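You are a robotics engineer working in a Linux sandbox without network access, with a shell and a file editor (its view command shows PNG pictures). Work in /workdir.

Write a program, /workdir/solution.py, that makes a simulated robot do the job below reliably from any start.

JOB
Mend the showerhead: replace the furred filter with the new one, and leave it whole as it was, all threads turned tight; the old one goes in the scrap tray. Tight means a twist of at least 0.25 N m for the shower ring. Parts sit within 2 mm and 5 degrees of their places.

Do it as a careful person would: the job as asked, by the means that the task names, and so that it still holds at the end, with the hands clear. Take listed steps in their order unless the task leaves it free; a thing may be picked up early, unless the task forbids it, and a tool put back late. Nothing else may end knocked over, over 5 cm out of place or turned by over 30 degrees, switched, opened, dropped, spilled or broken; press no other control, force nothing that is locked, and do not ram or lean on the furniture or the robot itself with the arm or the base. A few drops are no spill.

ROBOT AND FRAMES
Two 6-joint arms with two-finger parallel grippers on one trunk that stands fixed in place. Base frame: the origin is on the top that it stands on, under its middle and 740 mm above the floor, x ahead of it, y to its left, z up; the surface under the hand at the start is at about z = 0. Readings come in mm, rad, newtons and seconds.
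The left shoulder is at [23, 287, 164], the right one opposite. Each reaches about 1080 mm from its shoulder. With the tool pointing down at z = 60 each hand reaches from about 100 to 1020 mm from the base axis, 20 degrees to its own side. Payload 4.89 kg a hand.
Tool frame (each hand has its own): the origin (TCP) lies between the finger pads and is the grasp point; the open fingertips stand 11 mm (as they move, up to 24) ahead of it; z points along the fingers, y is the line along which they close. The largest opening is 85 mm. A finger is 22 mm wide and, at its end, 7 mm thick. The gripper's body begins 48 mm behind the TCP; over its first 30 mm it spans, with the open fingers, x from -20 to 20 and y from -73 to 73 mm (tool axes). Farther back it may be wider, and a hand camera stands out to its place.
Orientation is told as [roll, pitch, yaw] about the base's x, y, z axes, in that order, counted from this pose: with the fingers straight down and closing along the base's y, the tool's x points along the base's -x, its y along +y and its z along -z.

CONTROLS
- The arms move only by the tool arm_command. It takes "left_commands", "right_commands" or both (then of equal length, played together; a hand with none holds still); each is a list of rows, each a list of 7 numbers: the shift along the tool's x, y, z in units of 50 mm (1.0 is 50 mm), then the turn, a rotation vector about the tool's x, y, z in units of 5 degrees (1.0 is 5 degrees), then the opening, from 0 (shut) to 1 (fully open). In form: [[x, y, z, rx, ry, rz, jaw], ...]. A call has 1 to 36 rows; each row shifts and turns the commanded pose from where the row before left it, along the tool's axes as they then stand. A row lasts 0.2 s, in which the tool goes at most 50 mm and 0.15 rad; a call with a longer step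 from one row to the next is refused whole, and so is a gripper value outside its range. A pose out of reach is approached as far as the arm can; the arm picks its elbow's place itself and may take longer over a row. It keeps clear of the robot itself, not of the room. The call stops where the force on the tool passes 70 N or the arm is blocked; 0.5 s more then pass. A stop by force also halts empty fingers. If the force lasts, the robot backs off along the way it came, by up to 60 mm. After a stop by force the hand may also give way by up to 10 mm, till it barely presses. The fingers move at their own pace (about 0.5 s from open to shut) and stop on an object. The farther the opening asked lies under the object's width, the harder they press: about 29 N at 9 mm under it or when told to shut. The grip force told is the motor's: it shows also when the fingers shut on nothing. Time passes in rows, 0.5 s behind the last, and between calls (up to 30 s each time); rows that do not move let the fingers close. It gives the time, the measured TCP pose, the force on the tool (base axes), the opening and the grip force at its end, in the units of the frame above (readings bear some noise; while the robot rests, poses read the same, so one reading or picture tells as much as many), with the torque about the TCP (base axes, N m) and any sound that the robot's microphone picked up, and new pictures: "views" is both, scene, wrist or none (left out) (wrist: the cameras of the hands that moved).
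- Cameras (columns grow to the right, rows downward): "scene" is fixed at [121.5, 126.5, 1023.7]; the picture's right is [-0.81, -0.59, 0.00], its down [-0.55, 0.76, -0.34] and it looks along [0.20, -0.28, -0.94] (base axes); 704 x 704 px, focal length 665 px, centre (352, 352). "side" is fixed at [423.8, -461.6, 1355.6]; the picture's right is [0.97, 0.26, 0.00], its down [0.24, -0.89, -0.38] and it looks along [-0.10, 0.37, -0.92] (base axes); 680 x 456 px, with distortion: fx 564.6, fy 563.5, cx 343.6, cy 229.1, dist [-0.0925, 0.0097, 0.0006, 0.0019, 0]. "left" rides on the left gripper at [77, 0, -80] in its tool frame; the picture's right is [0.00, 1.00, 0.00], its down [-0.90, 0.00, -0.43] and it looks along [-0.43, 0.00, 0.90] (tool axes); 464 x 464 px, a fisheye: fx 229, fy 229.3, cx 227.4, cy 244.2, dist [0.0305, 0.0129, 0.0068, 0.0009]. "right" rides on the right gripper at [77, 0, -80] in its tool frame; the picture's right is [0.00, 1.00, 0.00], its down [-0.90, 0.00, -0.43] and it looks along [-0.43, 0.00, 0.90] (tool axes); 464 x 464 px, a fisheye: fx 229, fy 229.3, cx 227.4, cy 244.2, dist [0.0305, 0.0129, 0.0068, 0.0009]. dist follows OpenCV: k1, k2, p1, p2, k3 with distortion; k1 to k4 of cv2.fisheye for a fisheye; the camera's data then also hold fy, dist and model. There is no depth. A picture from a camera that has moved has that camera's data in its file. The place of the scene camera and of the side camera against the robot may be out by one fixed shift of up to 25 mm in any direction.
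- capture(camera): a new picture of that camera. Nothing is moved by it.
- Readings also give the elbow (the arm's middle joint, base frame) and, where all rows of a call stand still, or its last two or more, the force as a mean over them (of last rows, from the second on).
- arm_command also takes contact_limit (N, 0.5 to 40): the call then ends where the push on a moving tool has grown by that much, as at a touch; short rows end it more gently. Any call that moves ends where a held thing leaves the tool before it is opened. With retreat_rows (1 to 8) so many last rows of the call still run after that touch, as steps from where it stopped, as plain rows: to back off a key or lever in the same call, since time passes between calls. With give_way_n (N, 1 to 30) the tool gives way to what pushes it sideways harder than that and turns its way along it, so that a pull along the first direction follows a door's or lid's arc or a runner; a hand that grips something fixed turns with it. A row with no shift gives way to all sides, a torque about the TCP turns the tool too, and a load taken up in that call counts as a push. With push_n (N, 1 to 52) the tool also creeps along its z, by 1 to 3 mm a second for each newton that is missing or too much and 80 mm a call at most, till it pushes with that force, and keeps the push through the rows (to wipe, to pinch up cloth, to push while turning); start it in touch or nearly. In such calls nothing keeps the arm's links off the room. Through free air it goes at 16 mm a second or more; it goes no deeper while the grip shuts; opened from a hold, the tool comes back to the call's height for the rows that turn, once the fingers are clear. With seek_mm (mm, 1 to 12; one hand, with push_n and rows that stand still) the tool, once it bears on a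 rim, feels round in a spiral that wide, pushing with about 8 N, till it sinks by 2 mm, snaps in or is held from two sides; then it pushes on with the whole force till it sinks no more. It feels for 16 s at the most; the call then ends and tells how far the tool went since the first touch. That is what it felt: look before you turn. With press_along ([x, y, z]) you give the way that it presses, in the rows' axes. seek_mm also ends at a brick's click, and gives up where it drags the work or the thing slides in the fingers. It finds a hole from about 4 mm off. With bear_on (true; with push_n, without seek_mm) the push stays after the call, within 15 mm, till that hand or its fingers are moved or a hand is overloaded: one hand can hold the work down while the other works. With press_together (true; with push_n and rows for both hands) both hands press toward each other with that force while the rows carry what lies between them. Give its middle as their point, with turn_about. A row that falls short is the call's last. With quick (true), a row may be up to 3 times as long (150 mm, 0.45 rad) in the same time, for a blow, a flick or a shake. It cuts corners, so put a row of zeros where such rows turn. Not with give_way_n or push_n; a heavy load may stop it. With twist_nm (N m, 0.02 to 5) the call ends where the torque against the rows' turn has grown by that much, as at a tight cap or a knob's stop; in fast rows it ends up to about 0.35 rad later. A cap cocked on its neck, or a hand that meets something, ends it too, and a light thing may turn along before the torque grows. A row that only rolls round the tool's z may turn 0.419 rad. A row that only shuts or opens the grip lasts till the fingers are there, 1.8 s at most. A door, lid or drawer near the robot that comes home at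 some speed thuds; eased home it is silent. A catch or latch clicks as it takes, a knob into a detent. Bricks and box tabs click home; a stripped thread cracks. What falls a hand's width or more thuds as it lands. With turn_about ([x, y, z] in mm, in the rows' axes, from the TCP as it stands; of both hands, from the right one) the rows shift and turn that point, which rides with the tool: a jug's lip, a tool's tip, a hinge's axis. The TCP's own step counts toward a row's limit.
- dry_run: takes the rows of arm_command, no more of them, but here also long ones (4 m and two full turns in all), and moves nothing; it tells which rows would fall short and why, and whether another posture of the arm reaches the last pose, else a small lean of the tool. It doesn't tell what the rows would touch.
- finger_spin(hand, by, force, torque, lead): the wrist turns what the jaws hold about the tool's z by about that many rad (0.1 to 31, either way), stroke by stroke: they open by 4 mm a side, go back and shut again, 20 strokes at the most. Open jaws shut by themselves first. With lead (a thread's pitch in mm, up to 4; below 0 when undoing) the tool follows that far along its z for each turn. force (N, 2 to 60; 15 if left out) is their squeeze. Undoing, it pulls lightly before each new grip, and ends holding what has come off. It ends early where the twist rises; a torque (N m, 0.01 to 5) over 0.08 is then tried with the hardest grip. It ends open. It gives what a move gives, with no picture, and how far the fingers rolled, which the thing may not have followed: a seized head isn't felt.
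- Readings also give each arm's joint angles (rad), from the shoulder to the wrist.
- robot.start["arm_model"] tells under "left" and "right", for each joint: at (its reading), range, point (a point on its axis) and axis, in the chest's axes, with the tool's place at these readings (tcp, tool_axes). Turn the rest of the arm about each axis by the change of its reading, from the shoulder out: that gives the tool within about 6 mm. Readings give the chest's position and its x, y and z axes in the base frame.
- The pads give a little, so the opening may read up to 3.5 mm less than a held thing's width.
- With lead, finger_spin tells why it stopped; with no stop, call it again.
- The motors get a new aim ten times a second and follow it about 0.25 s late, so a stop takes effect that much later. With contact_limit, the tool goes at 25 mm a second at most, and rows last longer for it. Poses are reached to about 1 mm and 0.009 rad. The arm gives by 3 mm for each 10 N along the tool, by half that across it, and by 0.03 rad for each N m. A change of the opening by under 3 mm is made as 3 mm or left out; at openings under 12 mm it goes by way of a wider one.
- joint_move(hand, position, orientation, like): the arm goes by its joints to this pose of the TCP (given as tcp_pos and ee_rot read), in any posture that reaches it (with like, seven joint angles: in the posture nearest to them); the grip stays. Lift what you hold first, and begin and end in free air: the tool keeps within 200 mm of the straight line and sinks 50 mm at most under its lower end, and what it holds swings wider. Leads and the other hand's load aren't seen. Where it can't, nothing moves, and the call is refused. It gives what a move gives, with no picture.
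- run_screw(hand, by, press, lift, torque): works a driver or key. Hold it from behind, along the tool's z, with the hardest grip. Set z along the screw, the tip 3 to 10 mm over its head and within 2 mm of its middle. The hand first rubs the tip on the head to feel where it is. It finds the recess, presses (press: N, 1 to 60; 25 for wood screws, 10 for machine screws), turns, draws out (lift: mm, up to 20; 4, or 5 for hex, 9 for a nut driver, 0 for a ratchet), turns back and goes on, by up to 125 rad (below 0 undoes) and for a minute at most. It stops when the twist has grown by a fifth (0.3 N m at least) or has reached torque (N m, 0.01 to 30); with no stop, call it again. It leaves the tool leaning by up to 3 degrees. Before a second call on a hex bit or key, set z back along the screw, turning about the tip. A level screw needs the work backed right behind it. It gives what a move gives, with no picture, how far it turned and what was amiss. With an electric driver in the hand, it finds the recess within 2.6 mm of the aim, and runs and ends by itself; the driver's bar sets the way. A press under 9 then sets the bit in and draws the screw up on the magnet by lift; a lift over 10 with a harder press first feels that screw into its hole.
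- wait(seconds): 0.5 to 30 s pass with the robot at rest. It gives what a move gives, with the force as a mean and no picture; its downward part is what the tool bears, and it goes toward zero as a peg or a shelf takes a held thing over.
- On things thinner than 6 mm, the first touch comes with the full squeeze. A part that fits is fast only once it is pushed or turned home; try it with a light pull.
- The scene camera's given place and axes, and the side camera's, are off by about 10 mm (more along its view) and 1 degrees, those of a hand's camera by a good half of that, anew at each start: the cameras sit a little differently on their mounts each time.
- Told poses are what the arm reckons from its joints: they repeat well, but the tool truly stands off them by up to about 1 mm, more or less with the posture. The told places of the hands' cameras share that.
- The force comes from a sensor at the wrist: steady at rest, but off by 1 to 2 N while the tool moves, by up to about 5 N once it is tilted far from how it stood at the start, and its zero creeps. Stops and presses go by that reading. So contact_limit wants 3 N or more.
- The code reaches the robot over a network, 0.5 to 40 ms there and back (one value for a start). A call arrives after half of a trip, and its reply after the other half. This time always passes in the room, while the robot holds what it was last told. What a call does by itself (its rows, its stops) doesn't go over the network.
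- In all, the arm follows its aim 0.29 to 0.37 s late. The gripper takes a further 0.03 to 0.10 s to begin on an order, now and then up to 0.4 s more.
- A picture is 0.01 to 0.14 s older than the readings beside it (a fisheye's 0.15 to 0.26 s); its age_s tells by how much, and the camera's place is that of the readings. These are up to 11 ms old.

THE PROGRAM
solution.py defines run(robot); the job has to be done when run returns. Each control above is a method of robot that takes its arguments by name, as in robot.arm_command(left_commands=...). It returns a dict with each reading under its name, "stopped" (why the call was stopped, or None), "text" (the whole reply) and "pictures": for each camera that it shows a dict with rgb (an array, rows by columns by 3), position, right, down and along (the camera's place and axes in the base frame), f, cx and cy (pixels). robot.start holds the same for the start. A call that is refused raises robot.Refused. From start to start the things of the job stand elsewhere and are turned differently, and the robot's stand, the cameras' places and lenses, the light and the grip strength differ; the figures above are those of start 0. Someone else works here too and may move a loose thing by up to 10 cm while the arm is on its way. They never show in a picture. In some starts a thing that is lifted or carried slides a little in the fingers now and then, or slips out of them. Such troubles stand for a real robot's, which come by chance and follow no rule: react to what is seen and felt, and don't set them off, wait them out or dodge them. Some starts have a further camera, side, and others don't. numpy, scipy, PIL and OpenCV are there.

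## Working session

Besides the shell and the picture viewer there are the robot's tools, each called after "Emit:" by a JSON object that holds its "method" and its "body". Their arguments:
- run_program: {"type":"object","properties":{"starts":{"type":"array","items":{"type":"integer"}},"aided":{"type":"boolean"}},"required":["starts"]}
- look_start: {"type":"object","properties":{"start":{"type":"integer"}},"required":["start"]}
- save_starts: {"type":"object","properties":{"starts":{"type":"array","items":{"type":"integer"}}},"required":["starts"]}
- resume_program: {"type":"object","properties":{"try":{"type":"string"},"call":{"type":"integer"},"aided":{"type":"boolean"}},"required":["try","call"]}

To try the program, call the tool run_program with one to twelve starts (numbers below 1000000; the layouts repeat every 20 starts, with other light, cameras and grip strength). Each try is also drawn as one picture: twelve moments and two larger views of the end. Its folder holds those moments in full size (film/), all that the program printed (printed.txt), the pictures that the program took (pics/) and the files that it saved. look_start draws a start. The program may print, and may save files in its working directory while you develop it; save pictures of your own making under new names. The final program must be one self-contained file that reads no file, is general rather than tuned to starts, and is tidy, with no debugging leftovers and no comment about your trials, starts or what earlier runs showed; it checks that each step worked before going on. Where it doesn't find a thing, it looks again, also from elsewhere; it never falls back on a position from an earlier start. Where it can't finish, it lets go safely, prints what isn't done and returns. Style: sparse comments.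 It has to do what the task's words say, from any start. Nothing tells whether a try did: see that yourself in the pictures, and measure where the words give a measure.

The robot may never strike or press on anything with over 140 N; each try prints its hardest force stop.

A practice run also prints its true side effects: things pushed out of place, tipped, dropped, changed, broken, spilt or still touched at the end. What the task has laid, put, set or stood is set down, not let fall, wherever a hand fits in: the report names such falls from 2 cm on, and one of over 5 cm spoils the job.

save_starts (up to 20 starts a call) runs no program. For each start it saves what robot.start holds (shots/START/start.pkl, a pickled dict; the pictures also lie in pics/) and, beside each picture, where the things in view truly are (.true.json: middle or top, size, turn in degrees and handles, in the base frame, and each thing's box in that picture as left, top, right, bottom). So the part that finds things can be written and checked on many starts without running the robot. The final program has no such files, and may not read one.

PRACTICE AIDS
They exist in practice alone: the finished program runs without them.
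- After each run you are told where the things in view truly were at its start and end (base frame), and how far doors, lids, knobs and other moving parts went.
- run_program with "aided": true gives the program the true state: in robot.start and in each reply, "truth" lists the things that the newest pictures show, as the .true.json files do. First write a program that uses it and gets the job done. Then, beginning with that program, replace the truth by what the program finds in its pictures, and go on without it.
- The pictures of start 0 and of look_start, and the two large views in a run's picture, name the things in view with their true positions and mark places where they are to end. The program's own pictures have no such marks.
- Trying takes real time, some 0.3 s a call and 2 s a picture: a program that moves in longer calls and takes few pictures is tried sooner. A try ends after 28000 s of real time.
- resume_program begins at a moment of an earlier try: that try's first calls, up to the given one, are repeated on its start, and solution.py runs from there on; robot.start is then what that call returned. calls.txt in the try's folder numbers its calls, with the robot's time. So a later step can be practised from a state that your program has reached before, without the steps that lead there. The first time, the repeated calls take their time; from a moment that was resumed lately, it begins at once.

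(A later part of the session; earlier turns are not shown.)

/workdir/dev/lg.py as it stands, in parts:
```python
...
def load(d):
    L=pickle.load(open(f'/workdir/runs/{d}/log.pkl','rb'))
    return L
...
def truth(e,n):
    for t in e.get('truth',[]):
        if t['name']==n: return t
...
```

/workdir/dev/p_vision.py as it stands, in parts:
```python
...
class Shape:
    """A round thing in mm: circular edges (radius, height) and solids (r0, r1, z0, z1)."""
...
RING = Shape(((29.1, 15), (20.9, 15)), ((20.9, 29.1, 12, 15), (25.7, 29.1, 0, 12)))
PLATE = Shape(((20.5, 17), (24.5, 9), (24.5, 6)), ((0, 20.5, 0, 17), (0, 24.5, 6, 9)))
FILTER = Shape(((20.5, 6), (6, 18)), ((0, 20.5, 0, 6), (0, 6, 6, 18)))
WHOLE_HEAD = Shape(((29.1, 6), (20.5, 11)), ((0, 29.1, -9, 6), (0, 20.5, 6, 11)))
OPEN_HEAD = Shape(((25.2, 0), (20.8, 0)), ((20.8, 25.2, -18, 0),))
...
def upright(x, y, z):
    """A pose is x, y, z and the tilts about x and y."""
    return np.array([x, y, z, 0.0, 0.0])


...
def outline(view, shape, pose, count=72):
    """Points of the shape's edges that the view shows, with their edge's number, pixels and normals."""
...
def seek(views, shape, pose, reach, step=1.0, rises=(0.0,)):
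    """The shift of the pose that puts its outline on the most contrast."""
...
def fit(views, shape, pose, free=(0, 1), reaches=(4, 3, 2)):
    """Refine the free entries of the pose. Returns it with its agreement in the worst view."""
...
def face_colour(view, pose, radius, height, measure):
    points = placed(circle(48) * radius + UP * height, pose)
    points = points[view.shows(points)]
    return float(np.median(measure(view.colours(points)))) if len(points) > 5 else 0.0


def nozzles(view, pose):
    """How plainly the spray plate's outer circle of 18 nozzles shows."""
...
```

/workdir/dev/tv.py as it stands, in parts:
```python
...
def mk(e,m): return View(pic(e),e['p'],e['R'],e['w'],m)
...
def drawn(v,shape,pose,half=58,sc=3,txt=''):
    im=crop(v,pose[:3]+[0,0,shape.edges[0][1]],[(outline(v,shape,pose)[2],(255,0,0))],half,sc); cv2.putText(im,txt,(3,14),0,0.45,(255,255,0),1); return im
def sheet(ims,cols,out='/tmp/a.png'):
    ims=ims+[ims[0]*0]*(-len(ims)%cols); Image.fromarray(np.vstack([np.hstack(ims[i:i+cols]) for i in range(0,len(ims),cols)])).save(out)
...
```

```bash
cd /workdir && cat dev/base2.py dev/d1.py dev/lg.py dev/tv.py dev/t5.py
```

```text
import numpy as np, pickle, cv2
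from scipy.spatial.transform import Rotation as Rot
R0 = np.diag([-1.0, 1.0, -1.0])
def frame(yaw, lean=(0,0)):
    return Rot.from_rotvec([lean[0],lean[1],0]).as_matrix() @ Rot.from_rotvec([0,0,yaw]).as_matrix() @ R0
LOG=[]
class Arm:
    def __init__(s, robot, hand='right'):
        s.robot, s.hand = robot, hand; s.tag='start'; s.T={}
        s.take(robot.start); s.jaw = min(1.0, s.width/85); s.sync()
    def take(s, r):
        s.r = r; h = s.hand
        for t in r.get('truth',[]): s.T[t['name']]=t
        if h+'_tcp_pos' in r:
            s.p = np.array(r[h+'_tcp_pos'], float)
            s.R = Rot.from_euler('xyz', r[h+'_ee_rot']).as_matrix() @ R0
            s.width = r[h+'_grip_width']; s.f = np.array(r[h+'_contact_force']); s.m = np.array(r[h+'_moment']); s.j=r[h+'_joint angles']
        e={k:v for k,v in r.items() if k not in('pictures','arm_model','scene','side','left','right')}
        e['tag']=s.tag; e['p']=s.p; e['R']=s.R; e['w']=s.width
        e['pics']={k:{**v,'rgb':cv2.imencode('.png',v['rgb'])[1]} for k,v in (r.get('pictures') or {}).items() if k==h}
        if h=='right': LOG.append(e)
        return r
    def sync(s):
        s.cp, s.cR = s.p.copy(), s.R.copy()
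        y=np.arctan2(-s.R[1,0],-s.R[0,0]); g=s.j[0]-s.j[6] if s.hand=='right' else 0
        s.yaw=y+2*np.pi*np.round((g-y)/2/np.pi)
        z=-s.R[:,2]; s.lean=np.array([-z[1],z[0]])*(np.arccos(min(1,z[2]))/max(1e-9,np.hypot(z[0],z[1])))
    def show(s, tag=''):
        r=s.r; h=s.hand
        print(tag or s.tag, 't',r['t'], 'p', s.p, r[h+'_ee_rot'], 'w', s.width, 'F', s.f, 'M', s.m, (r['stopped'] or '')[:90], r.get('fingers rolled',''), r.get('sound','') or r.get('sounds',''))
    def go(s, p=None, yaw=None, jaw=None, lean=(0,0), step=35, turn=0.14, hold=0, pic=None, **kw):
        p = s.cp if p is None else np.array(p, float); yaw = s.yaw if yaw is None else yaw; lean=np.array(lean,float)
        if jaw is not None: s.jaw = jaw/85
        s.tag=pic or ''
        n = max(1, int(np.ceil(max(np.linalg.norm(p-s.cp)/step, (abs(yaw-s.yaw)+np.linalg.norm(lean-s.lean))/turn))))
        rows=[]; Rc=s.cR
        for i in range(1,n+1):
            Rn=frame(s.yaw+(yaw-s.yaw)*i/n, s.lean+(lean-s.lean)*i/n)
            rows.append([*(Rc.T @ (p-s.cp)/n/50), *(np.degrees(Rot.from_matrix(Rc.T@Rn).as_rotvec())/5), s.jaw]); Rc=Rn
        rows += [[0,0,0,0,0,0,s.jaw]]*hold
        rows=[[float(x) for x in r] for r in rows]
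        for i in range(0,len(rows),36):
            r = s.take(s.robot.arm_command(**{s.hand+'_commands': rows[i:i+36]}, views='wrist' if pic and i+36>=len(rows) else 'none', **kw))
            if r['stopped']: break
        s.cp, s.cR, s.yaw, s.lean = p, Rc, yaw, lean
        if r['stopped']: s.sync()
        return r
    def spin(s, **kw):
        s.tag='spin'; r=s.take(s.robot.finger_spin(hand=s.hand, **kw)); s.sync(); s.jaw=min(1,s.width/85); s.show(); return r
    def at(s, name): return np.array(s.T[name]['centre'],float)
    def rel(s, name):
        t=s.T[name]; print('     ',s.tag,name,'rel',(np.array(t['centre'])-s.p).round(1),'tilt',t['tilt'],'w',s.width, (s.r['stopped'] or '')[:80])
def dump():
    pickle.dump(LOG,open('log.pkl','wb'))
def xy(p,z): return [p[0],p[1],z]
def over(a,name,z,yaw,jaw,tag):
    for k in range(3):
        c=a.at(name); a.go(xy(c,z),yaw,jaw,hold=2,pic=tag)
        if np.linalg.norm(a.at(name)-c)<3: break
        print('MOVED',name,c,a.at(name))
    return a.at(name)
def carry(a,name,dest,zhi,tag):
    a.go(xy(a.cp,zhi),step=8,hold=2,pic=tag+'_lift'); a.rel(name)
    a.go(xy(dest,zhi),step=25,hold=2,pic=tag+'_over'); a.rel(name)
    return a.width>5 and np.linalg.norm(a.at(name)-a.p)<40
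def put(a,name,zlow,jaw,tag):
    a.go(xy(a.cp,zlow),step=2.5,contact_limit=3.5,pic=tag+'_touch'); a.rel(name); a.show()
    a.go(jaw=jaw,hold=3,pic=tag+'_open'); a.go(xy(a.cp,max(a.cp[2]+35,90)),step=10,hold=2,pic=tag+'_left'); print('     ',name,a.at(name),a.T[name]['tilt'])
def pick(a,name,dz,jaw,shut,yaw,tag):
    for k in range(3):
        c=a.at(name); a.go(xy(a.cp,max(a.cp[2],105)),step=15)
        c=over(a,name,105,yaw,jaw,tag+'_high')
        c=over(a,name,c[2]+dz+30,yaw,jaw,tag+'_hover')
        a.go(xy(c,c[2]+dz),step=4,contact_limit=4,pic=tag+'_down')
        if np.linalg.norm(a.at(name)-c)>3: print('MOVED late',name,c,a.at(name)); continue
        a.go(jaw=shut,hold=4,pic=tag+'_grip'); a.rel(name); return
def move(a,name,dz,jaw,shut,dest,zhi,zlow,tag,yaw=0,held=False):
    for k in range(3):
        if not held: pick(a,name,dz,jaw,shut,yaw,tag)
        held=False
        if carry(a,name,dest(),zhi,tag): put(a,name,zlow,jaw,tag); return
        print('LOST',name,a.at(name),a.T[name]['tilt'])
        if a.T[name]['tilt']>15: raise RuntimeError('tilted')
def job(robot):
    l=Arm(robot,'left'); l.go([430,320,500]); 
    a=Arm(robot)
    a.go([330,-50,300],0,85,hold=2,pic='survey')
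    c=a.at('shower ring')
    a.go(xy(c,190),0,hold=2,pic='cal'); a.go([c[0]+77,c[1],105],0,hold=2,pic='cal')
    for y in (0,-np.pi/2,np.pi/2,np.pi): a.go(xy(c,105),y,hold=2,pic='cal')
    a.go(xy(c,190),np.pi,hold=2,pic='cal'); a.go([c[0],c[1]+77,105],np.pi/2,hold=2,pic='cal')
    a.go(xy(c,100),0,75,hold=2,pic='ring0_hover')
    a.go(xy(c,65),0,step=5,contact_limit=5,pic='ring0_down'); a.go(jaw=45,hold=4,pic='ring0_grip'); a.show()
    for k in range(3):
        r=a.spin(by=-20,force=25,torque=1.2,lead=-2.0)
        if a.width<62: break
    a.jaw=45/85
    move(a,'shower ring',15,75,45,lambda:c+[110,-110,0],92,28,'ring1',held=True)
    move(a,'spray plate',23,58,28,lambda:c+[110,0,0],92,36,'plate1')
    a.go([c[0]+77,c[1],105],0,85,hold=2,pic='open_above')
    move(a,'furred filter',26,18,0,lambda:a.at('scrap tray'),95,40,'old')
    a.go(xy(a.cp,105)); a.go([c[0]+77,c[1],105],0,85,hold=2,pic='empty_above'); a.go(xy(c,105),hold=2,pic='empty_hover')
    f=a.at('filter')
    yaw=np.pi/2 if f[0]<170 else 0
    if a.T['filter']['tilt']>10:
        for y in (0,np.pi/2,np.pi): a.go(xy(f+[20,0,0],130),y,hold=2,pic='tilted')
        return
    move(a,'filter',26,30,0,lambda:a.at('spray plate')*0+c+[0,a.at('showerhead')[1]-76-c[1],0],92,62,'new',yaw=yaw)
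    move(a,'spray plate',23,58,28,lambda:a.at('filter'),92,72,'plate2')
    for k in range(3):
        pick(a,'shower ring',15,75,45,0,'ring2')
        if carry(a,'shower ring',a.at('spray plate'),92,'ring2'): break
        print('LOST ring',a.at('shower ring'),a.T['shower ring']['tilt'])
    a.go(xy(a.cp,62),step=2.5,contact_limit=3.5,pic='ring2_touch'); a.rel('shower ring'); a.show()
    a.spin(by=20,force=25,torque=0.45,lead=2.0)
    a.go(xy(a.cp,105),jaw=85,step=10,hold=2,pic='end'); print(a.at('shower ring'))
def run(robot):
    try: job(robot)
    finally: dump()
import pickle,cv2,numpy as np,glob
def load(d):
    L=pickle.load(open(f'/workdir/runs/{d}/log.pkl','rb'))
    return L
def pic(e):
    c=dict(next(iter(e['pics'].values()))); c['rgb']=cv2.imdecode(c['rgb'],1); return c
def truth(e,n):
    for t in e.get('truth',[]):
        if t['name']==n: return t
def extra(e):
    return ' | '.join(l for l in e['text'].split('\n') if not l.startswith(('t:','left_','right_','chest','right joints','left joints')))
from lg import *
from p_vision import *
from PIL import Image
def mk(e,m): return View(pic(e),e['p'],e['R'],e['w'],m)
def crop(v,c,items,half=60,sc=4):
    u=v.project(np.array(c,float)); x0,y0=np.round(u-half).astype(int)
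    im=cv2.copyMakeBorder(v.picture['rgb'],200,200,200,200,0)[y0+200:y0+200+2*half,x0+200:x0+200+2*half]
    im=cv2.resize(im,None,fx=sc,fy=sc,interpolation=cv2.INTER_CUBIC).copy()
    for pts,col in items:
        for p in pts: cv2.circle(im,tuple(np.round(((p-[x0,y0]+0.5)*sc-0.5)*16).astype(int).tolist()),12,col,-1,cv2.LINE_AA,4)
    return im
def drawn(v,shape,pose,half=58,sc=3,txt=''):
    im=crop(v,pose[:3]+[0,0,shape.edges[0][1]],[(outline(v,shape,pose)[2],(255,0,0))],half,sc); cv2.putText(im,txt,(3,14),0,0.45,(255,255,0),1); return im
def sheet(ims,cols,out='/tmp/a.png'):
    ims=ims+[ims[0]*0]*(-len(ims)%cols); Image.fromarray(np.vstack([np.hstack(ims[i:i+cols]) for i in range(0,len(ims),cols)])).save(out)
np.set_printoptions(precision=2,suppress=True,linewidth=200)
from tv import *
import time
cal={}
for s in [0,2,3,4,5,6,7,8,9,10,11,12]:
    L=load(f'006_start{s}'); m=np.zeros(6); t0=time.time()
    e=L[1]; v=mk(e,m); b=find_board(v,12); c=np.array(truth(L[2],'shower ring')['centre'][:2])
    H=find_discs(v,b,58,29); G=find_green(v,b,18); Tr=find_tray(v,b,28)
    V=[mk(e,m) for e in L if e['tag']=='cal']
    h,q=calibrate(V,upright(*H[0],52)); cal[s]=m.copy()
    dev=np.array([np.linalg.norm(fit([v],WHOLE_HEAD,h)[0]-h) for v in V])
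    print(s,b.size.round(),round(b.blue,2),'H',len(H),H[0]-c,'G',len(G),G[0]-truth(L[0],'filter')['centre'][:2],'T',Tr-c-[80,270],'| cal',h[:2]-c,round(q,2),dev,round(time.time()-t0,1))
pickle.dump(cal,open('cal.pkl','wb'))
```

View /workdir/start0/pics/000_scene.png

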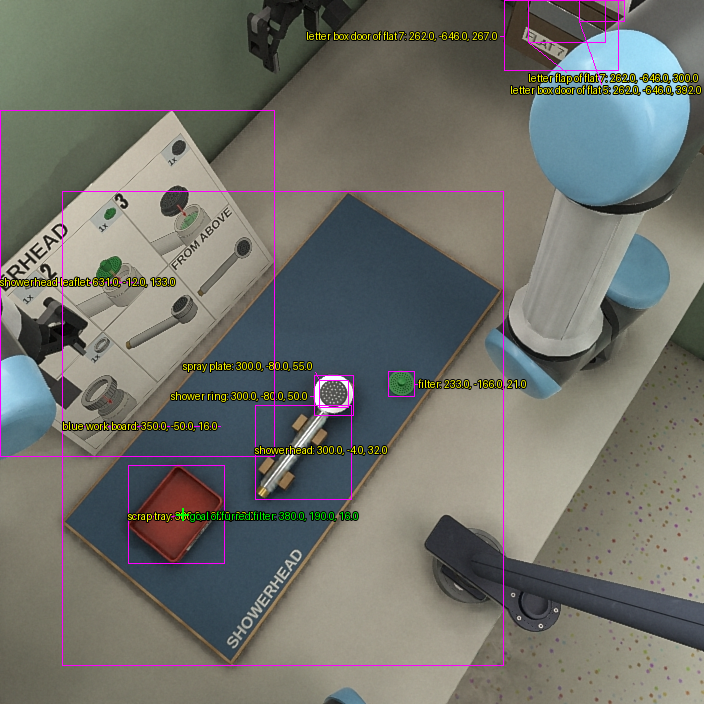

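```bash
cd /workdir/dev && python3 -c "
from lg import *
L=load('006_start0')
for i,e in enumerate(L):
    print(i,e['tag'],e['p'].round(1),e['w'],len(e['pics']),[ (t['name'],t['centre']) for t in e.get('truth',[]) if t['name'] in ('filter',)])
print(L[5].keys()); print(L[5]['text']); print(L[1]['truth'])
"
```

```text
0 start [ 624.3 -417.1  257.7] 85.2 1 [('filter', [233.0, -166.0, 21.0])]
1 survey [329.6 -50.8 299.9] 85.2 1 [('filter', [233.0, -166.0, 21.0])]
2 cal [300.5 -80.5 189.9] 85.2 1 [('filter', [233.0, -166.0, 21.0])]
3 cal [377.4 -80.2 104.9] 85.2 1 [('filter', [233.0, -166.0, 21.0])]
4 cal [300.3 -79.9 105. ] 85.2 1 [('filter', [233.0, -166.0, 21.0])]
5 cal [300.4 -79.9 104.7] 85.2 1 [('filter', [233.0, -166.0, 21.0])]
6 cal [300.3 -79.7 105. ] 85.2 1 [('filter', [233.0, -166.0, 21.0])]
7 cal [300.3 -80.1 104.8] 85.2 1 [('filter', [233.0, -166.0, 21.0])]
8 cal [299.9 -80.6 189.5] 85.2 1 [('filter', [233.0, -166.0, 21.0])]
9 cal [299.5  -3.2 105. ] 85.2 1 [('filter', [233.0, -166.0, 21.0])]
10 ring0_hover [299.2 -80.6  99.6] 75.2 1 [('filter', [233.0, -166.0, 21.0])]
11 ring0_down [299.7 -79.8  64.9] 75.2 1 [('filter', [233.0, -166.0, 21.0])]
12 ring0_grip [299.8 -79.9  65. ] 58.0 1 [('filter', [233.0, -166.0, 21.0])]
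13 spin [298.4 -80.4  74.2] 58.0 0 [('filter', [233.0, -166.0, 21.0])]
14 ring1_lift [298.4 -80.4  92.1] 58.0 1 [('filter', [233.0, -166.0, 21.0])]
15 ring1_over [ 409.9 -189.7   91.3] 58.0 1 [('filter', [233.0, -166.0, 21.0])]
16 ring1_touch [ 410.1 -189.5   34.4] 58.0 1 [('filter', [233.0, -166.0, 21.0])]
17 ring1_open [ 410.1 -189.5   34.3] 75.2 1 [('filter', [233.0, -166.0, 21.0])]
18 ring1_left [ 409.7 -189.5   90.5] 75.2 1 [('filter', [233.0, -166.0, 21.0])]
19  [ 409.7 -189.7  105.4] 75.2 0 [('filter', [233.0, -166.0, 21.0])]
20 plate1_high [298.2 -80.  104.9] 58.0 1 [('filter', [233.0, -166.0, 21.0])]
21 plate1_hover [297.9 -80.  107.8] 58.0 1 [('filter', [233.0, -166.0, 21.0])]
22 plate1_down [298.2 -79.9  78.1] 58.0 1 [('filter', [233.0, -166.0, 21.0])]
23 plate1_grip [298.8 -80.4  78.3] 40.8 1 [('filter', [233.0, -166.0, 21.0])]
24 plate1_lift [298.5 -80.6  91.8] 40.8 1 [('filter', [233.0, -166.0, 21.0])]
25 plate1_over [409.  -80.4  91.4] 40.8 1 [('filter', [233.0, -166.0, 21.0])]
26 plate1_touch [409.2 -80.3  44.2] 40.8 1 [('filter', [233.0, -166.0, 21.0])]
27 plate1_open [409.2 -80.3  44.2] 58.8 1 [('filter', [233.0, -166.0, 21.0])]
28 plate1_left [409.2 -80.3  90.3] 58.8 1 [('filter', [233.0, -166.0, 21.0])]
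29 open_above [377.3 -79.8 105.1] 85.2 1 [('filter', [233.0, -166.0, 21.0])]
30  [377.4 -79.7 105.1] 85.2 0 [('filter', [233.0, -166.0, 21.0])]
31 old_high [299.4 -79.9 104.7] 18.0 1 [('filter', [233.0, -166.0, 21.0])]
32 old_hover [299.2 -79.8  99.4] 18.0 1 [('filter', [233.0, -166.0, 21.0])]
33 old_down [299.3 -79.7  70.2] 18.0 1 [('filter', [233.0, -166.0, 21.0])]
34 old_grip [299.2 -79.7  70.2] 12.0 1 [('filter', [233.0, -166.0, 21.0])]
35 old_lift [299.3 -79.6  95.3] 12.0 1 [('filter', [233.0, -166.0, 21.0])]
36 old_over [379.  189.6  94.7] 12.0 1 [('filter', [233.0, -166.0, 21.0])]
37 old_touch [379.5 190.4  52.5] 12.0 1 [('filter', [233.0, -166.0, 21.0])]
38 old_open [379.5 190.3  52.5] 18.5 1 [('filter', [233.0, -166.0, 21.0])]
39 old_left [379.4 190.1  90.1] 18.5 1 [('filter', [233.0, -166.0, 21.0])]
40  [379.3 190.1 105.2] 18.5 0 [('filter', [233.0, -166.0, 21.0])]
41 empty_above [377.8 -80.6 104.5] 85.2 1 [('filter', [233.0, -166.0, 21.0])]
42 empty_hover [300.8 -80.1 105. ] 85.2 1 [('filter', [233.0, -166.0, 21.0])]
43  [300.9 -80.1 104.9] 85.2 0 [('filter', [233.0, -166.0, 21.0])]
44 new_high [ 233.9 -166.8  104.9] 30.5 1 [('filter', [233.0, -166.0, 21.0])]
45 new_hover [ 233.2 -167.4   77.1] 30.5 1 [('filter', [233.0, -166.0, 21.0])]
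46 new_down [ 233.9 -167.1   47.2] 30.5 1 [('filter', [233.0, -166.0, 21.0])]
47 new_grip [ 233.9 -167.1   47.2] 11.5 1 [('filter', [233.0, -167.0, 21.0])]
48 new_lift [ 233.8 -166.7   91.7] 11.5 1 [('filter', [233.0, -167.0, 65.0])]
49 new_over [300.7 -80.6  91.9] 11.5 1 [('filter', [300.0, -81.0, 65.0])]
50 new_touch [300.5 -80.9  69.2] 11.5 1 [('filter', [300.0, -81.0, 43.0])]
51 new_open [300.1 -80.8  69.8] 30.5 1 [('filter', [300.0, -81.0, 43.0])]
52 new_left [300.1 -80.7 104.3] 29.5 1 [('filter', [301.0, -77.0, 43.0])]
53  [300.3 -80.5 105.4] 29.5 0 [('filter', [301.0, -77.0, 43.0])]
54 plate2_high [410.1 -79.9 105.6] 57.5 1 [('filter', [301.0, -77.0, 43.0])]
55 plate2_hover [410.1 -79.8  74.2] 57.5 1 [('filter', [301.0, -77.0, 43.0])]
56 plate2_down [410.3 -79.8  43.7] 57.5 1 [('filter', [301.0, -77.0, 43.0])]
57 plate2_grip [410.3 -79.8  43.9] 40.8 1 [('filter', [301.0, -77.0, 43.0])]
58 plate2_lift [410.  -80.1  91.5] 40.8 1 [('filter', [301.0, -77.0, 43.0])]
59 plate2_over [300.8 -76.9  92.1] 40.8 1 [('filter', [301.0, -77.0, 43.0])]
60 plate2_touch [301.1 -76.8  78.2] 40.8 1 [('filter', [301.0, -77.0, 43.0])]
61 plate2_open [301.  -76.8  78.2] 58.8 1 [('filter', [301.0, -77.0, 43.0])]
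62 plate2_left [300.6 -76.8 112.9] 58.8 1 [('filter', [301.0, -77.0, 43.0])]
63  [300.6 -76.8 112.9] 58.8 0 [('filter', [301.0, -77.0, 43.0])]
64 ring2_high [ 410.1 -190.4  105.3] 75.5 1 [('filter', [301.0, -77.0, 43.0])]
65 ring2_hover [ 409.8 -190.2   65.5] 75.5 1 [('filter', [301.0, -77.0, 43.0])]
66 ring2_down [ 410.1 -190.3   35.4] 75.5 1 [('filter', [301.0, -77.0, 43.0])]
67 ring2_grip [ 410.1 -190.4   35.4] 56.8 1 [('filter', [301.0, -77.0, 43.0])]
68 ring2_lift [ 410.  -190.3   91.9] 56.8 1 [('filter', [301.0, -77.0, 43.0])]
69 ring2_over [300.9 -77.3  91.4] 56.8 1 [('filter', [301.0, -77.0, 43.0])]
70 ring2_touch [301.6 -77.   73.5] 56.5 1 [('filter', [301.0, -77.0, 43.0])]
71 spin [299.4 -77.5  68.7] 70.5 0 [('filter', [300.0, -77.0, 43.0])]
72 end [299.3 -77.6 105.1] 85.2 1 [('filter', [300.0, -77.0, 43.0])]
dict_keys(['stopped', 'text', 't', 'left_tcp_pos', 'left_ee_rot', 'left_contact_force', 'left_mean force', 'left_moment', 'left_grip_width', 'left_grasp_force', 'left_joint angles', 'left_elbow', 'right_tcp_pos', 'right_ee_rot', 'right_contact_force', 'right_mean force', 'right_moment', 'right_grip_width', 'right_grasp_force', 'right_joint angles', 'right_elbow', "right joints allow a turn about the tool's z of", 'chest position', 'chest axes', 'truth', 'tag', 'p', 'R', 'w', 'pics'])
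t: 15.7
left_tcp_pos: [429.8, 320.2, 500.1]
left_ee_rot: [-0.004, 0.0, -0.003]
left_contact_force: [1.2, 0.2, -0.8]
left_mean force: [0.95, -0.05, -1.09]
left_moment: [-0.03, 0.17, -0.02]
left_grip_width: 85.2
left_grasp_force: 0.0
left_joint angles: [-0.096, -0.23, 0.0, 1.368, 1.138, 1.567, -0.099]
left_elbow: [-36.2, 404.0, 578.0]
right_tcp_pos: [300.4, -79.9, 104.7]
right_ee_rot: [-0.001, -0.002, -1.569]
right_contact_force: [0.7, -0.1, -0.2]
right_mean force: [0.92, -0.12, -0.01]
right_moment: [0.01, 0.1, 0.0]
right_grip_width: 85.2
right_grasp_force: 0.1
right_joint angles: [0.628, -0.033, 0.0, 2.269, 2.234, 1.571, 2.197]
right_elbow: [44.9, -421.9, 589.1]
right joints allow a turn about the tool's z of: [0.873, -5.236]
chest position: [-0.1, 0.3, 163.8]
chest axes: [[1.0, 0.0, 0.0], [0.0, 1.0, 0.0], [0.0, 0.0, 1.0]]
[{'name': 'filter', 'centre': [233.0, -166.0, 21.0], 'size': [41.0, 41.0, 18.0], 'yaw': 171.0, 'tilt': 0, 'foot_top_z': [12.0, 30.0]}, {'name': 'spray plate', 'centre': [300.0, -80.0, 55.0], 'size': [49.0, 49.0, 18.0], 'yaw': -90.0, 'tilt': 0, 'foot_top_z': [46.0, 64.0]}, {'name': 'shower ring', 'centre': [300.0, -80.0, 50.0], 'size': [58.0, 58.0, 15.0], 'yaw': -90.0, 'tilt': 0, 'foot_top_z': [43.0, 58.0]}, {'name': 'scrap', 'top': [380.0, 190.0, 16.0], 'size': [104.0, 84.0], 'yaw': -90.0}, {'name': 'showerhead', 'centre': [300.0, -4.0, 32.0], 'size': [207.0, 54.0, 40.0], 'yaw': -90.0, 'tilt': 0, 'foot_top_z': [12.0, 52.0]}, {'name': 'blue work board', 'centre': [350.0, -50.0, 16.0], 'size': [700.0, 320.0, 32.0], 'yaw': -90.0, 'tilt': 0, 'foot_top_z': [0.0, 32.0]}, {'name': 'showerhead leaflet', 'centre': [631.0, -12.0, 133.0], 'size': [420.0, 193.0, 265.0], 'yaw': -92.0, 'tilt': 0, 'foot_top_z': [0.0, 265.0]}, {'name': 'scrap tray', 'centre': [380.0, 190.0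, 23.0], 'size': [110.0, 90.0, 22.0], 'yaw': -90.0, 'tilt': 0, 'foot_top_z': [12.0, 34.0]}]
```

```bash
cd /workdir/dev && cat > t6.py <<'E'
from tv import *
import time,sys
cal=pickle.load(open('cal.pkl','rb'))
rng=np.random.default_rng(0)
FOOT={'shower ring':7.5,'spray plate':9,'filter':9,'furred filter':9}
def tp(e,n):
    t=truth(e,n); return upright(*t['centre'][:2],t['foot_top_z'][0])
cases=[('plate1_high','spray plate',PLATE),('plate2_high','spray plate',PLATE),('plate2_hover','spray plate',PLATE),('plate1_left','spray plate',PLATE),('plate2_left','spray plate',PLATE),
('ring2_high','shower ring',RING),('ring2_hover','shower ring',RING),('ring1_left','shower ring',RING),
('new_high','filter',FILTER),('new_hover','filter',FILTER),('new_left','filter',FILTER),('old_high','furred filter',FILTER),('old_hover','furred filter',FILTER),('open_above','furred filter',FILTER),('old_left','furred filter',FILTER)]
S=[0,2,3,4,5,6,7,8,9,10]
Ls={s:load(f'006_start{s}') for s in S}
for tag,n,sh in cases:
    out=[]
    for s in S:
        es=[e for e in Ls[s] if e['tag']==tag]
        if not es: continue
        e=es[-1]; v=mk(e,cal[s])
        if not truth(e,n): continue
        p=tp(e,n); g=p+[*rng.uniform(-8,8,2),0,0,0]
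        f,q=fit([v],sh,seek([v],sh,g,12))
        o={k:fit([v],s2,seek([v],s2,g,12))[1] for k,s2 in (('R',RING),('P',PLATE),('F',FILTER))}
        out.append([*(f-p)[:2],q,o['R'],o['P'],o['F'],nozzles(v,f),face_colour(v,f,14,6,greenness),face_colour(v,f,14,6,redness),face_colour(v,f,14,6,blueness)])
    out=np.array(out); print(tag,len(out)); print('  min',out.min(0)); print('  max',out.max(0))
E
python3 t6.py
```

```text
plate1_high 10
  min [-0.98 -1.04  0.68  0.33  0.68  0.47  0.17 -0.1  -0.07 -0.21]
  max [0.35 0.47 0.77 0.53 0.77 0.59 0.36 0.05 0.1  0.09]
plate2_high 10
  min [-0.77 -0.91  0.57  0.4   0.57  0.59  0.24 -0.11 -0.07 -0.21]
  max [0.93 0.8  0.73 0.52 0.73 0.68 0.42 0.05 0.11 0.1 ]
plate2_hover 10
  min [-0.76 -0.85  0.64  0.47  0.64  0.46  0.26 -0.11 -0.08 -0.22]
  max [0.85 0.71 0.8  0.57 0.8  0.66 0.42 0.06 0.11 0.1 ]
plate1_left 10
  min [-0.98 -0.63  0.61  0.44  0.61  0.55  0.24 -0.1  -0.08 -0.22]
  max [0.46 0.81 0.74 0.57 0.74 0.67 0.38 0.05 0.1  0.1 ]
plate2_left 10
  min [-0.69 -0.77  0.6   0.38  0.6   0.47  0.16 -0.1  -0.07 -0.21]
  max [0.91 0.87 0.78 0.49 0.78 0.61 0.38 0.05 0.1  0.09]
ring2_high 10
  min [-0.75 -0.96  0.92  0.92  0.58  0.37  0.01 -0.19 -0.26  0.14]
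  max [ 0.51  0.54  0.97  0.97  0.65  0.47  0.05 -0.06 -0.07  0.45]
ring2_hover 10
  min [-0.66 -0.65  0.92  0.92  0.61  0.35  0.   -0.19 -0.27  0.13]
  max [ 0.57  0.55  0.97  0.97  0.65  0.45  0.03 -0.05 -0.07  0.46]
ring1_left 10
  min [-0.4  -1.11  0.79  0.79  0.52  0.35  0.   -0.12 -0.19  0.01]
  max [ 0.56  0.82  0.95  0.95  0.6   0.48  0.01 -0.04 -0.01  0.3 ]
new_high 10
  min [-0.8  -0.48  0.78  0.23  0.29  0.78  0.01  0.35 -0.7  -0.12]
  max [ 0.31  0.48  0.91  0.38  0.51  0.91  0.02  0.53 -0.37  0.16]
new_hover 10
  min [-1.05 -0.68  0.75  0.24  0.35  0.75  0.01  0.41 -0.68 -0.11]
  max [ 0.11  0.18  0.9   0.4   0.49  0.9   0.05  0.55 -0.41  0.16]
new_left 10
  min [-1.6  -5.13  0.49  0.63  0.57  0.49  0.    0.27 -0.49 -0.16]
  max [15.8   0.14  0.77  0.7   0.75  0.77  0.07  0.44 -0.27  0.12]
old_high 10
  min [-1.16 -4.64  0.46  0.62  0.64  0.46  0.02 -0.21  0.05 -0.54]
  max [14.46  0.13  0.66  0.72  0.72  0.66  0.07 -0.05  0.21 -0.25]
old_hover 10
  min [-6.51 -4.79  0.44  0.61  0.6   0.44  0.   -0.21  0.05 -0.54]
  max [18.31  6.    0.66  0.72  0.73  0.66  0.12 -0.05  0.21 -0.24]
open_above 10
  min [-6.9  -3.98  0.44  0.45  0.38  0.44  0.01 -0.23  0.05 -0.57]
  max [ 6.92  6.64  0.56  0.59  0.49  0.56  0.05 -0.05  0.23 -0.23]
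old_left 10
  min [-1.05 -1.14  0.76  0.33  0.36  0.76  0.03 -0.22  0.05 -0.56]
  max [-0.14  0.56  0.86  0.44  0.43  0.86  0.06 -0.05  0.22 -0.27]
```

```bash
cd /workdir/dev && cat > t7.py <<'E'
from tv import *
cal=pickle.load(open('cal.pkl','rb'))
def tp(e,n):
    t=truth(e,n); return upright(*t['centre'][:2],t['foot_top_z'][0])
cases=[('ring2_grip','shower ring',RING),('ring2_lift','shower ring',RING),('ring2_over','shower ring',RING),('plate2_grip','spray plate',PLATE),('plate2_lift','spray plate',PLATE),('plate2_over','spray plate',PLATE),
('new_grip','filter',FILTER),('new_lift','filter',FILTER),('new_over','filter',FILTER),('old_lift','furred filter',FILTER),('old_over','furred filter',FILTER),('ring1_lift','shower ring',RING)]
S=[0,2,3,4,5,6,7,8,9,10]
Ls={s:load(f'006_start{s}') for s in S}
ims=[]
for tag,n,sh in cases:
    out=[]
    for s in S:
        e=[e for e in Ls[s] if e['tag']==tag][-1]; v=mk(e,cal[s])
        if not truth(e,n): continue
        p=tp(e,n)
        f,q=fit([v],sh,p)
        f3,q3=fit([v],sh,p,(0,1,2))
        f5,q5=fit([v],sh,p,(0,1,2,3,4))
        out.append([*(f-p)[:2],q,*(f3-p)[:3],q3,*(f5-p)[:3],*np.degrees(f5[3:]),q5,len(outline(v,sh,f)[0])])
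        if s==3: ims.append(drawn(v,sh,f,80,2,tag))
    out=np.array(out); print(tag,len(out)); print('  min',out.min(0)); print('  max',out.max(0))
sheet(ims,4)
E
python3 t7.py
```

```text
ring2_grip 10
  min [ -0.4   -0.65   0.88  -0.74  -0.7   -0.13   0.88  -0.51  -0.68  -0.85  -0.26  -1.08   0.9  108.  ]
  max [  0.43   0.22   0.92   0.31   0.2    0.49   0.92   0.96   0.24   0.25   0.25  -0.23   0.93 136.  ]
ring2_lift 10
  min [ -0.98  -0.76   0.77  -1.21  -0.76   0.04   0.79  -1.22  -0.77  -0.38  -0.32  -1.09   0.78 111.  ]
  max [  0.43   0.24   0.84   0.12   0.22   1.02   0.86   0.91   0.22   0.93   0.38  -0.02   0.86 136.  ]
ring2_over 10
  min [ -0.33  -0.6    0.72  -0.8   -0.58  -0.23   0.74  -0.54  -0.58  -0.56  -0.22  -0.96   0.73 110.  ]
  max [  1.26   0.36   0.8    0.74   0.32   0.95   0.81   1.1    0.31   0.67   0.33   0.4    0.82 136.  ]
plate2_grip 10
  min [ -1.06  -0.16   0.64  -1.12  -0.15  -0.5    0.65  -1.15  -0.27  -1.03  -0.84  -1.52   0.66 109.  ]
  max [  0.62   0.56   0.84   0.7    0.58   0.15   0.85   0.89   0.47   0.2    0.4    0.65   0.84 114.  ]
plate2_lift 10
  min [ -0.66  -0.73   0.68  -0.46  -0.73  -1.05   0.7   -0.08  -0.73  -1.48  -0.4   -1.84   0.7  108.  ]
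  max [  0.57   0.2    0.8    0.58   0.26   0.41   0.8    1.12   0.2   -0.23   0.41   0.04   0.8  114.  ]
plate2_over 10
  min [ -0.49  -0.57   0.62  -0.39  -0.59  -0.56   0.62  -0.5   -0.6   -1.4   -0.36  -1.48   0.63 108.  ]
  max [  0.79   0.23   0.73   0.73   0.25   0.52   0.73   1.68   0.25   0.73   0.53   0.19   0.73 114.  ]
new_grip 10
  min [-1.17 -1.11  0.6   0.41 -0.83 -3.05  0.71  0.52 -0.73 -2.92 -1.42 -0.77  0.74 75.  ]
  max [ 0.29  0.22  0.86  1.43  0.52 -1.73  0.96  1.64  1.56 -1.95  7.81  0.04  0.96 79.  ]
new_lift 10
  min [-1.81 -1.55  0.64 -1.29 -0.78 -3.51  0.76 -2.58 -1.26 -3.55 -4.54 -2.16  0.75 74.  ]
  max [ 0.41  0.16  0.87  1.72  1.55  0.28  0.88  1.8   1.76  1.62  7.18  0.76  0.91 81.  ]
new_over 10
  min [-1.56 -2.44  0.55 -3.48 -0.95 -3.91  0.65 -3.67 -2.69 -4.11 -7.7  -3.08  0.67 72.  ]
  max [ 0.82  0.29  0.7   1.46  0.49  3.12  0.87  1.82  0.8   3.29  3.25  3.15  0.89 81.  ]
old_lift 10
  min [-2.09 -0.98  0.54 -4.24 -0.74 -2.99  0.6  -4.22 -1.68 -2.82 -7.11 -1.01  0.62 79.  ]
  max [-0.38  1.05  0.64  0.78  1.31  3.65  0.7   0.98  3.26  3.44 16.73  0.66  0.71 86.  ]
old_over 10
  min [-1.58 -0.93  0.63 -3.24 -1.2  -2.52  0.6  -4.47 -1.66 -2.64 -5.1  -2.12  0.67 78.  ]
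  max [-0.25  1.28  0.74  1.26  0.73  1.89  0.78  1.55  2.7   3.65 10.94  0.45  0.77 87.  ]
ring1_lift 10
  min [ -1.19  -1.06   0.75  -0.65  -0.94  -0.18   0.82  -1.06  -0.95  -0.2   -1.19  -0.69   0.84 112.  ]
  max [  0.59   0.43   0.91   0.44   0.53   1.28   0.92   0.42   0.5    1.24   0.61   0.52   0.93 139.  ]
```

View /tmp/a.png

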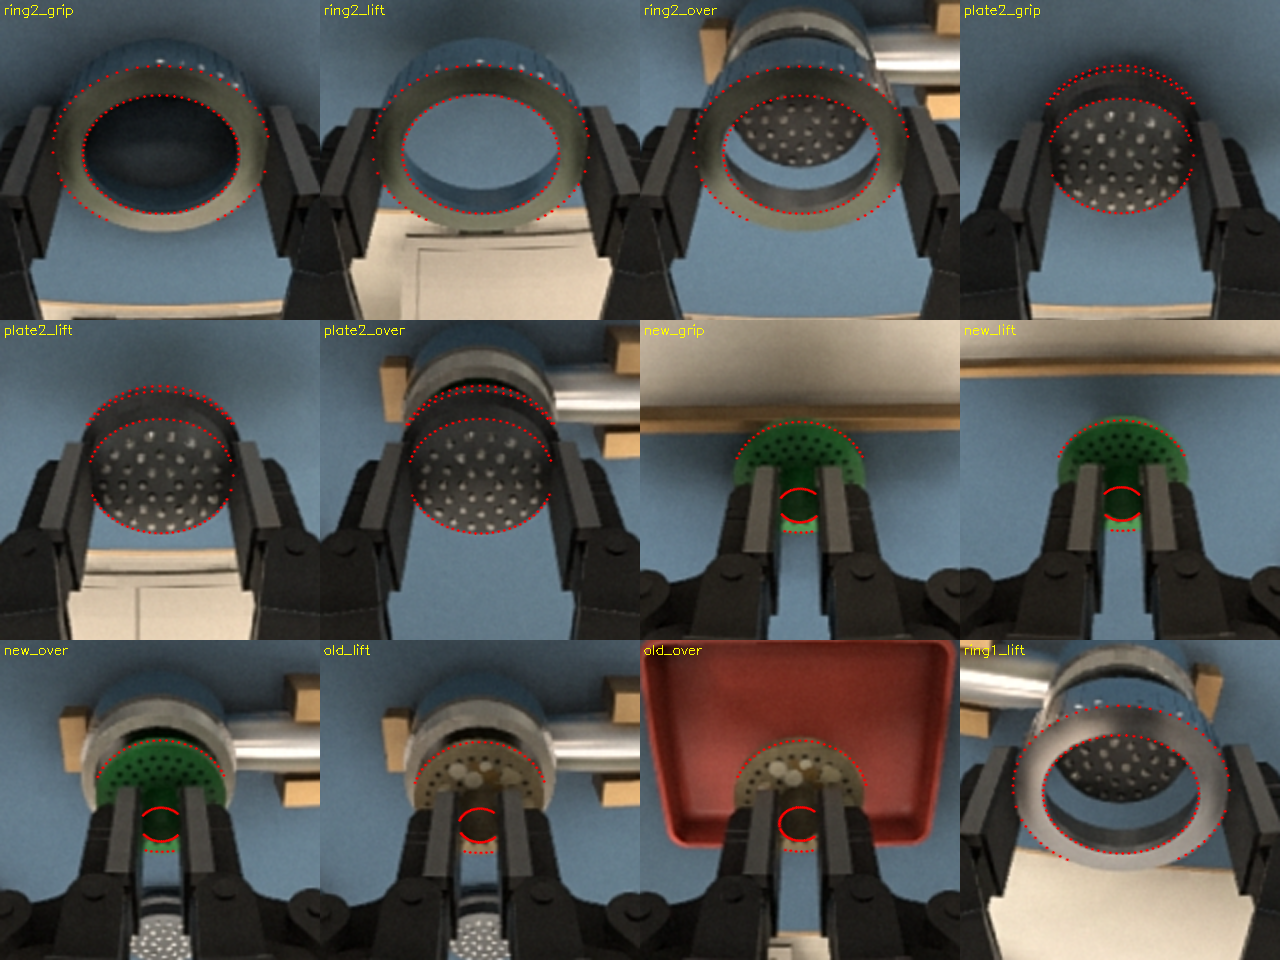

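```bash
cd /workdir/dev && python3 -c "
import pickle,json,glob,numpy as np
for s in range(20):
    st=pickle.load(open(f'../shots/{s}/start.pkl','rb'))
    T={}
    for f in glob.glob(f'../shots/{s}/pics/*.true.json'):
        j=json.load(open(f))
        for t in (j if isinstance(j,list) else j.get('things',j)): T[t['name']]=t
    g=lambda n: T[n].get('centre') if n in T else None
    print(s,'L',st['left_tcp_pos'],st['left_ee_rot'][2],'R',st['right_tcp_pos'],st['right_ee_rot'][2],'head',g('shower ring'),'filt',g('filter'),'leaf',g('showerhead leaflet'))
"
cat > t8.py <<'E'
from tv import *
cal=pickle.load(open('cal.pkl','rb'))
F2=Shape(((20.5, 6), (20.5,0),(6, 18)), ((0, 20.5, 0, 6), (0, 6, 6, 18)))
def tp(e,n):
    t=truth(e,n); return upright(*t['centre'][:2],t['foot_top_z'][0])
cases=[('new_high','filter',F2),('new_hover','filter',F2),('new_grip','filter',F2),('new_lift','filter',F2),('new_over','filter',F2),('old_lift','furred filter',F2),('old_over','furred filter',F2),('old_left','furred filter',F2)]
S=[0,2,3,4,5,6,7,8,9,10]
Ls={s:load(f'006_start{s}') for s in S}
ims=[]
for tag,n,sh in cases:
    out=[]
    for s in S:
        e=[e for e in Ls[s] if e['tag']==tag][-1]; v=mk(e,cal[s])
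        if not truth(e,n): continue
        p=tp(e,n)
        f,q=fit([v],sh,p)
        f3,q3=fit([v],sh,p,(0,1,2))
        f5,q5=fit([v],sh,p,(0,1,2,3,4))
        out.append([*(f-p)[:2],q,*(f3-p)[:3],q3,*(f5-p)[:3],*np.degrees(f5[3:]),q5,len(outline(v,sh,f)[0])])
        if s==3: ims.append(drawn(v,sh,f,40,4,tag))
    out=np.array(out); print(tag,len(out)); print('  min',out.min(0)); print('  max',out.max(0))
rng=np.random.default_rng(0)
for tag in ('open_above','old_high','old_hover','empty_above','empty_hover','new_left','plate1_high','plate2_left','end'):
    out=[]
    for s in S:
        e=[e for e in Ls[s] if e['tag']==tag][-1]; v=mk(e,cal[s])
        t=truth(e,'showerhead'); p=upright(t['centre'][0],t['centre'][1]-76,52); g=p+[*rng.uniform(-5,5,2),0,0,0]
        f,q=fit([v],OPEN_HEAD,seek([v],OPEN_HEAD,g,8)); fw,qw=fit([v],WHOLE_HEAD,seek([v],WHOLE_HEAD,g,8))
        ff=p-[0,0,18,0,0]; 
        out.append([*(f-p)[:2],q,qw,face_colour(v,ff,5,18,greenness),face_colour(v,ff,3,18,greenness),face_colour(v,ff,3,18,blueness),face_colour(v,ff,12,6,greenness),face_colour(v,ff,12,6,blueness),nozzles(v,p-[0,0,6,0,0])])
        if s==3: ims.append(drawn(v,OPEN_HEAD,f,40,4,tag))
    out=np.array(out); print(tag,len(out)); print('  min',out.min(0)); print('  max',out.max(0))
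sheet(ims,4)
E
python3 t8.py
```

```text
0 L [541.3, 147.1, 265.1] -0.003 R [624.3, -417.1, 257.7] 0.0 head [300.0, -80.0, 50.0] filt [233.0, -166.0, 21.0] leaf [631.0, -12.0, 133.0]
1 L [627.1, 261.3, 279.3] 0.0 R [515.3, -221.5, 276.6] -0.002 head [300.0, -80.0, 50.0] filt [221.0, -98.0, 21.0] leaf [635.0, -69.0, 133.0]
2 L [590.4, 147.2, 279.1] 0.0 R [606.5, -425.3, 274.0] 0.0 head [300.0, -80.0, 50.0] filt [234.0, -257.0, 21.0] leaf [638.0, -30.0, 133.0]
3 L [541.5, 146.4, 306.0] 0.0 R [505.8, -313.9, 353.3] 0.0 head [300.0, -80.0, 50.0] filt [209.0, -208.0, 21.0] leaf [629.0, -25.0, 133.0]
4 L [490.0, 405.1, 284.3] 0.0 R [555.6, -72.9, 264.5] 0.002 head [250.0, 20.0, 50.0] filt [157.0, 24.0, 21.0] leaf [591.0, 55.0, 133.0]
5 L [539.9, 151.9, 296.4] 0.0 R [544.3, -314.4, 288.1] 0.001 head [300.0, -80.0, 50.0] filt [205.0, -185.0, 21.0] leaf [636.0, -8.0, 133.0]
6 L [531.7, 176.4, 282.5] 0.0 R [679.0, -415.1, 268.9] 0.0 head [300.0, -80.0, 50.0] filt [280.0, -184.0, 21.0] leaf [645.0, -7.0, 133.0]
7 L [582.2, 199.5, 311.4] 0.0 R [526.1, -306.2, 272.1] 0.0 head [300.0, -80.0, 50.0] filt [225.0, -40.0, 21.0] leaf [631.0, 4.0, 133.0]
8 L [533.1, 172.8, 318.1] 0.0 R [504.7, -243.4, 302.9] 0.0 head [250.0, -80.0, 50.0] filt [182.0, -72.0, 21.0] leaf [596.0, -129.0, 133.0]
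9 L [577.8, 270.4, 295.9] 0.002 R [559.2, -258.0, 321.7] 0.0 head [300.0, -30.0, 50.0] filt [218.0, -96.0, 21.0] leaf [636.0, 25.0, 133.0]
10 L [530.2, 183.1, 315.7] -0.002 R [532.3, -323.0, 332.6] 0.0 head [300.0, -80.0, 50.0] filt [273.0, -189.0, 21.0] leaf [634.0, -77.0, 133.0]
11 L [546.7, 125.6, 301.3] 0.0 R [587.0, -434.0, 328.9] -0.002 head [300.0, -80.0, 50.0] filt [196.0, -251.0, 21.0] leaf [628.0, -61.0, 133.0]
12 L [517.7, 216.4, 303.6] 0.0 R [582.0, -281.8, 304.5] -0.001 head [200.0, -30.0, 50.0] filt [85.0, -137.0, 19.0] leaf [541.0, -12.0, 133.0]
13 L [599.9, 186.2, 261.5] 0.0 R [651.3, -312.4, 303.7] 0.0 head [300.0, -80.0, 50.0] filt [225.0, -128.0, 21.0] leaf [642.0, -64.0, 133.0]
14 L [552.5, 93.3, 288.5] 0.0 R [530.3, -307.0, 335.6] -0.002 head [300.0, -80.0, 50.0] filt [196.0, -265.0, 21.0] leaf [631.0, -36.0, 133.0]
15 L [532.0, 178.3, 359.0] 0.0 R [611.7, -349.7, 311.7] 0.0 head [300.0, -80.0, 50.0] filt [253.0, -167.0, 21.0] leaf [625.0, -85.0, 133.0]
16 L [595.7, 105.1, 277.1] 0.0 R [577.2, -311.2, 352.8] -0.002 head [300.0, -80.0, 50.0] filt [269.0, -172.0, 21.0] leaf [628.0, -129.0, 133.0]
17 L [562.4, 204.2, 335.6] 0.0 R [600.4, -432.1, 291.6] 0.0 head [300.0, -80.0, 50.0] filt [199.0, -159.0, 21.0] leaf [633.0, -30.0, 133.0]
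18 L [612.6, 281.4, 304.4] 0.0 R [532.2, -177.7, 278.7] 0.0 head [300.0, -30.0, 50.0] filt [197.0, -38.0, 21.0] leaf [637.0, -22.0, 133.0]
19 L [546.8, 127.3, 311.3] 0.0 R [672.4, -425.3, 283.4] 0.0 head [300.0, -80.0, 50.0] filt [207.0, -173.0, 21.0] leaf [644.0, -73.0, 133.0]
new_high 10
  min [ -0.63  -0.41   0.71   0.26  -0.42  -2.96   0.74   0.29  -0.44  -3.37  -0.33  -1.26   0.75 176.  ]
  max [  0.32   0.46   0.84   1.4    0.89  -1.17   0.84   1.59   1.16  -1.54   0.82  -0.15   0.85 177.  ]
new_hover 10
  min [ -0.95  -0.57   0.7    0.07  -0.5   -2.82   0.76   0.09  -0.45  -3.24  -0.59  -1.26   0.77 172.  ]
  max [  0.24   0.21   0.82   1.85   0.55  -1.46   0.87   2.25   1.08  -1.86   1.27   0.12   0.88 176.  ]
new_grip 10
  min [ -1.09  -1.14   0.52   0.41  -0.79  -3.47   0.66   0.55  -0.75  -4.18  -1.34  -1.45   0.7  105.  ]
  max [  0.27   0.42   0.69   2.11   0.94  -2.53   0.81   2.75   1.46  -2.77   3.05  -0.71   0.83 111.  ]
new_lift 10
  min [ -1.61  -1.4    0.47   0.37  -0.68  -6.16   0.66   0.64  -0.67  -6.14  -1.57  -1.98   0.72 105.  ]
  max [  0.23   0.46   0.64   4.46   2.06  -3.18   0.77   4.25   2.75  -3.36   3.57  -0.52   0.82 111.  ]
new_over 10
  min [ -1.74  -2.51   0.54  -3.62  -0.88  -4.6    0.64  -4.21  -1.85  -4.63  -4.86  -1.43   0.69 103.  ]
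  max [  1.22   0.27   0.73   2.44   0.59   3.37   0.79   2.46   0.93   3.79   1.91   1.47   0.78 114.  ]
old_lift 10
  min [ -1.92  -0.97   0.46  -3.94  -0.81  -5.02   0.47  -5.6   -0.84  -4.09  -2.28  -1.14   0.55 107.  ]
  max [ -0.     0.97   0.58   2.2    0.8    3.76   0.71   2.3    1.61   5.09   2.36   1.43   0.71 117.  ]
old_over 10
  min [ -1.52  -0.92   0.49   1.13  -0.66  -4.64   0.64   1.68  -0.87  -4.32  -1.81  -6.07   0.65 108.  ]
  max [  0.01   1.49   0.61   2.83   0.74  -2.34   0.73   3.21   0.73  -2.14   4.15  -0.58   0.76 118.  ]
old_left 10
  min [ -0.97  -1.08   0.65  -0.61  -0.89  -2.72   0.69  -0.08  -0.72  -3.34  -0.7   -1.62   0.7  164.  ]
  max [ -0.01   0.53   0.74   1.03   0.5   -0.68   0.75   1.51   0.56  -1.35   1.29  -0.69   0.75 175.  ]
open_above 10
  min [-1.05 -1.05  0.92  0.31 -0.22 -0.22 -0.59 -0.21 -0.53  0.  ]
  max [ 0.71  0.27  0.97  0.37 -0.05 -0.05 -0.29 -0.04 -0.24  0.06]
old_high 10
  min [-0.65 -1.19  0.88  0.34 -0.22 -0.22 -0.6  -0.22 -0.55  0.01]
  max [ 0.86 -0.01  0.92  0.45 -0.06 -0.06 -0.32 -0.06 -0.28  0.06]
old_hover 10
  min [-0.65 -1.02  0.88  0.38 -0.22 -0.22 -0.6  -0.21 -0.55  0.01]
  max [ 1.09  0.1   0.91  0.49 -0.06 -0.06 -0.31 -0.06 -0.27  0.11]
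empty_above 10
  min [-0.79 -1.43  0.91  0.34 -0.12 -0.12 -0.24 -0.12 -0.24  0.  ]
  max [0.78 0.13 0.97 0.41 0.02 0.02 0.09 0.02 0.06 0.02]
empty_hover 10
  min [-0.83 -1.27  0.85  0.35 -0.13 -0.13 -0.25 -0.12 -0.24  0.01]
  max [0.7  0.27 0.91 0.48 0.01 0.01 0.02 0.01 0.01 0.04]
new_left 10
  min [-0.43 -0.98  0.84  0.36  0.52  0.57 -0.05  0.3  -0.16  0.  ]
  max [ 0.84 -0.11  0.94  0.46  0.66  0.7   0.25  0.48  0.16  0.04]
plate1_high 10
  min [-5.11 -2.09  0.47  0.33 -0.11 -0.11 -0.22 -0.1  -0.22  0.08]
  max [1.5  0.53 0.66 0.47 0.04 0.04 0.07 0.05 0.1  0.53]
plate2_left 10
  min [-4.58 -2.19  0.47  0.37 -0.11 -0.11 -0.21 -0.11 -0.22  0.  ]
  max [0.01 0.76 0.62 0.49 0.04 0.03 0.08 0.05 0.1  0.5 ]
end 10
  min [-5.25 -8.52  0.44  0.78 -0.11 -0.11 -0.21 -0.11 -0.22  0.04]
  max [6.86 6.37 0.52 0.88 0.04 0.03 0.08 0.03 0.07 0.55]
```

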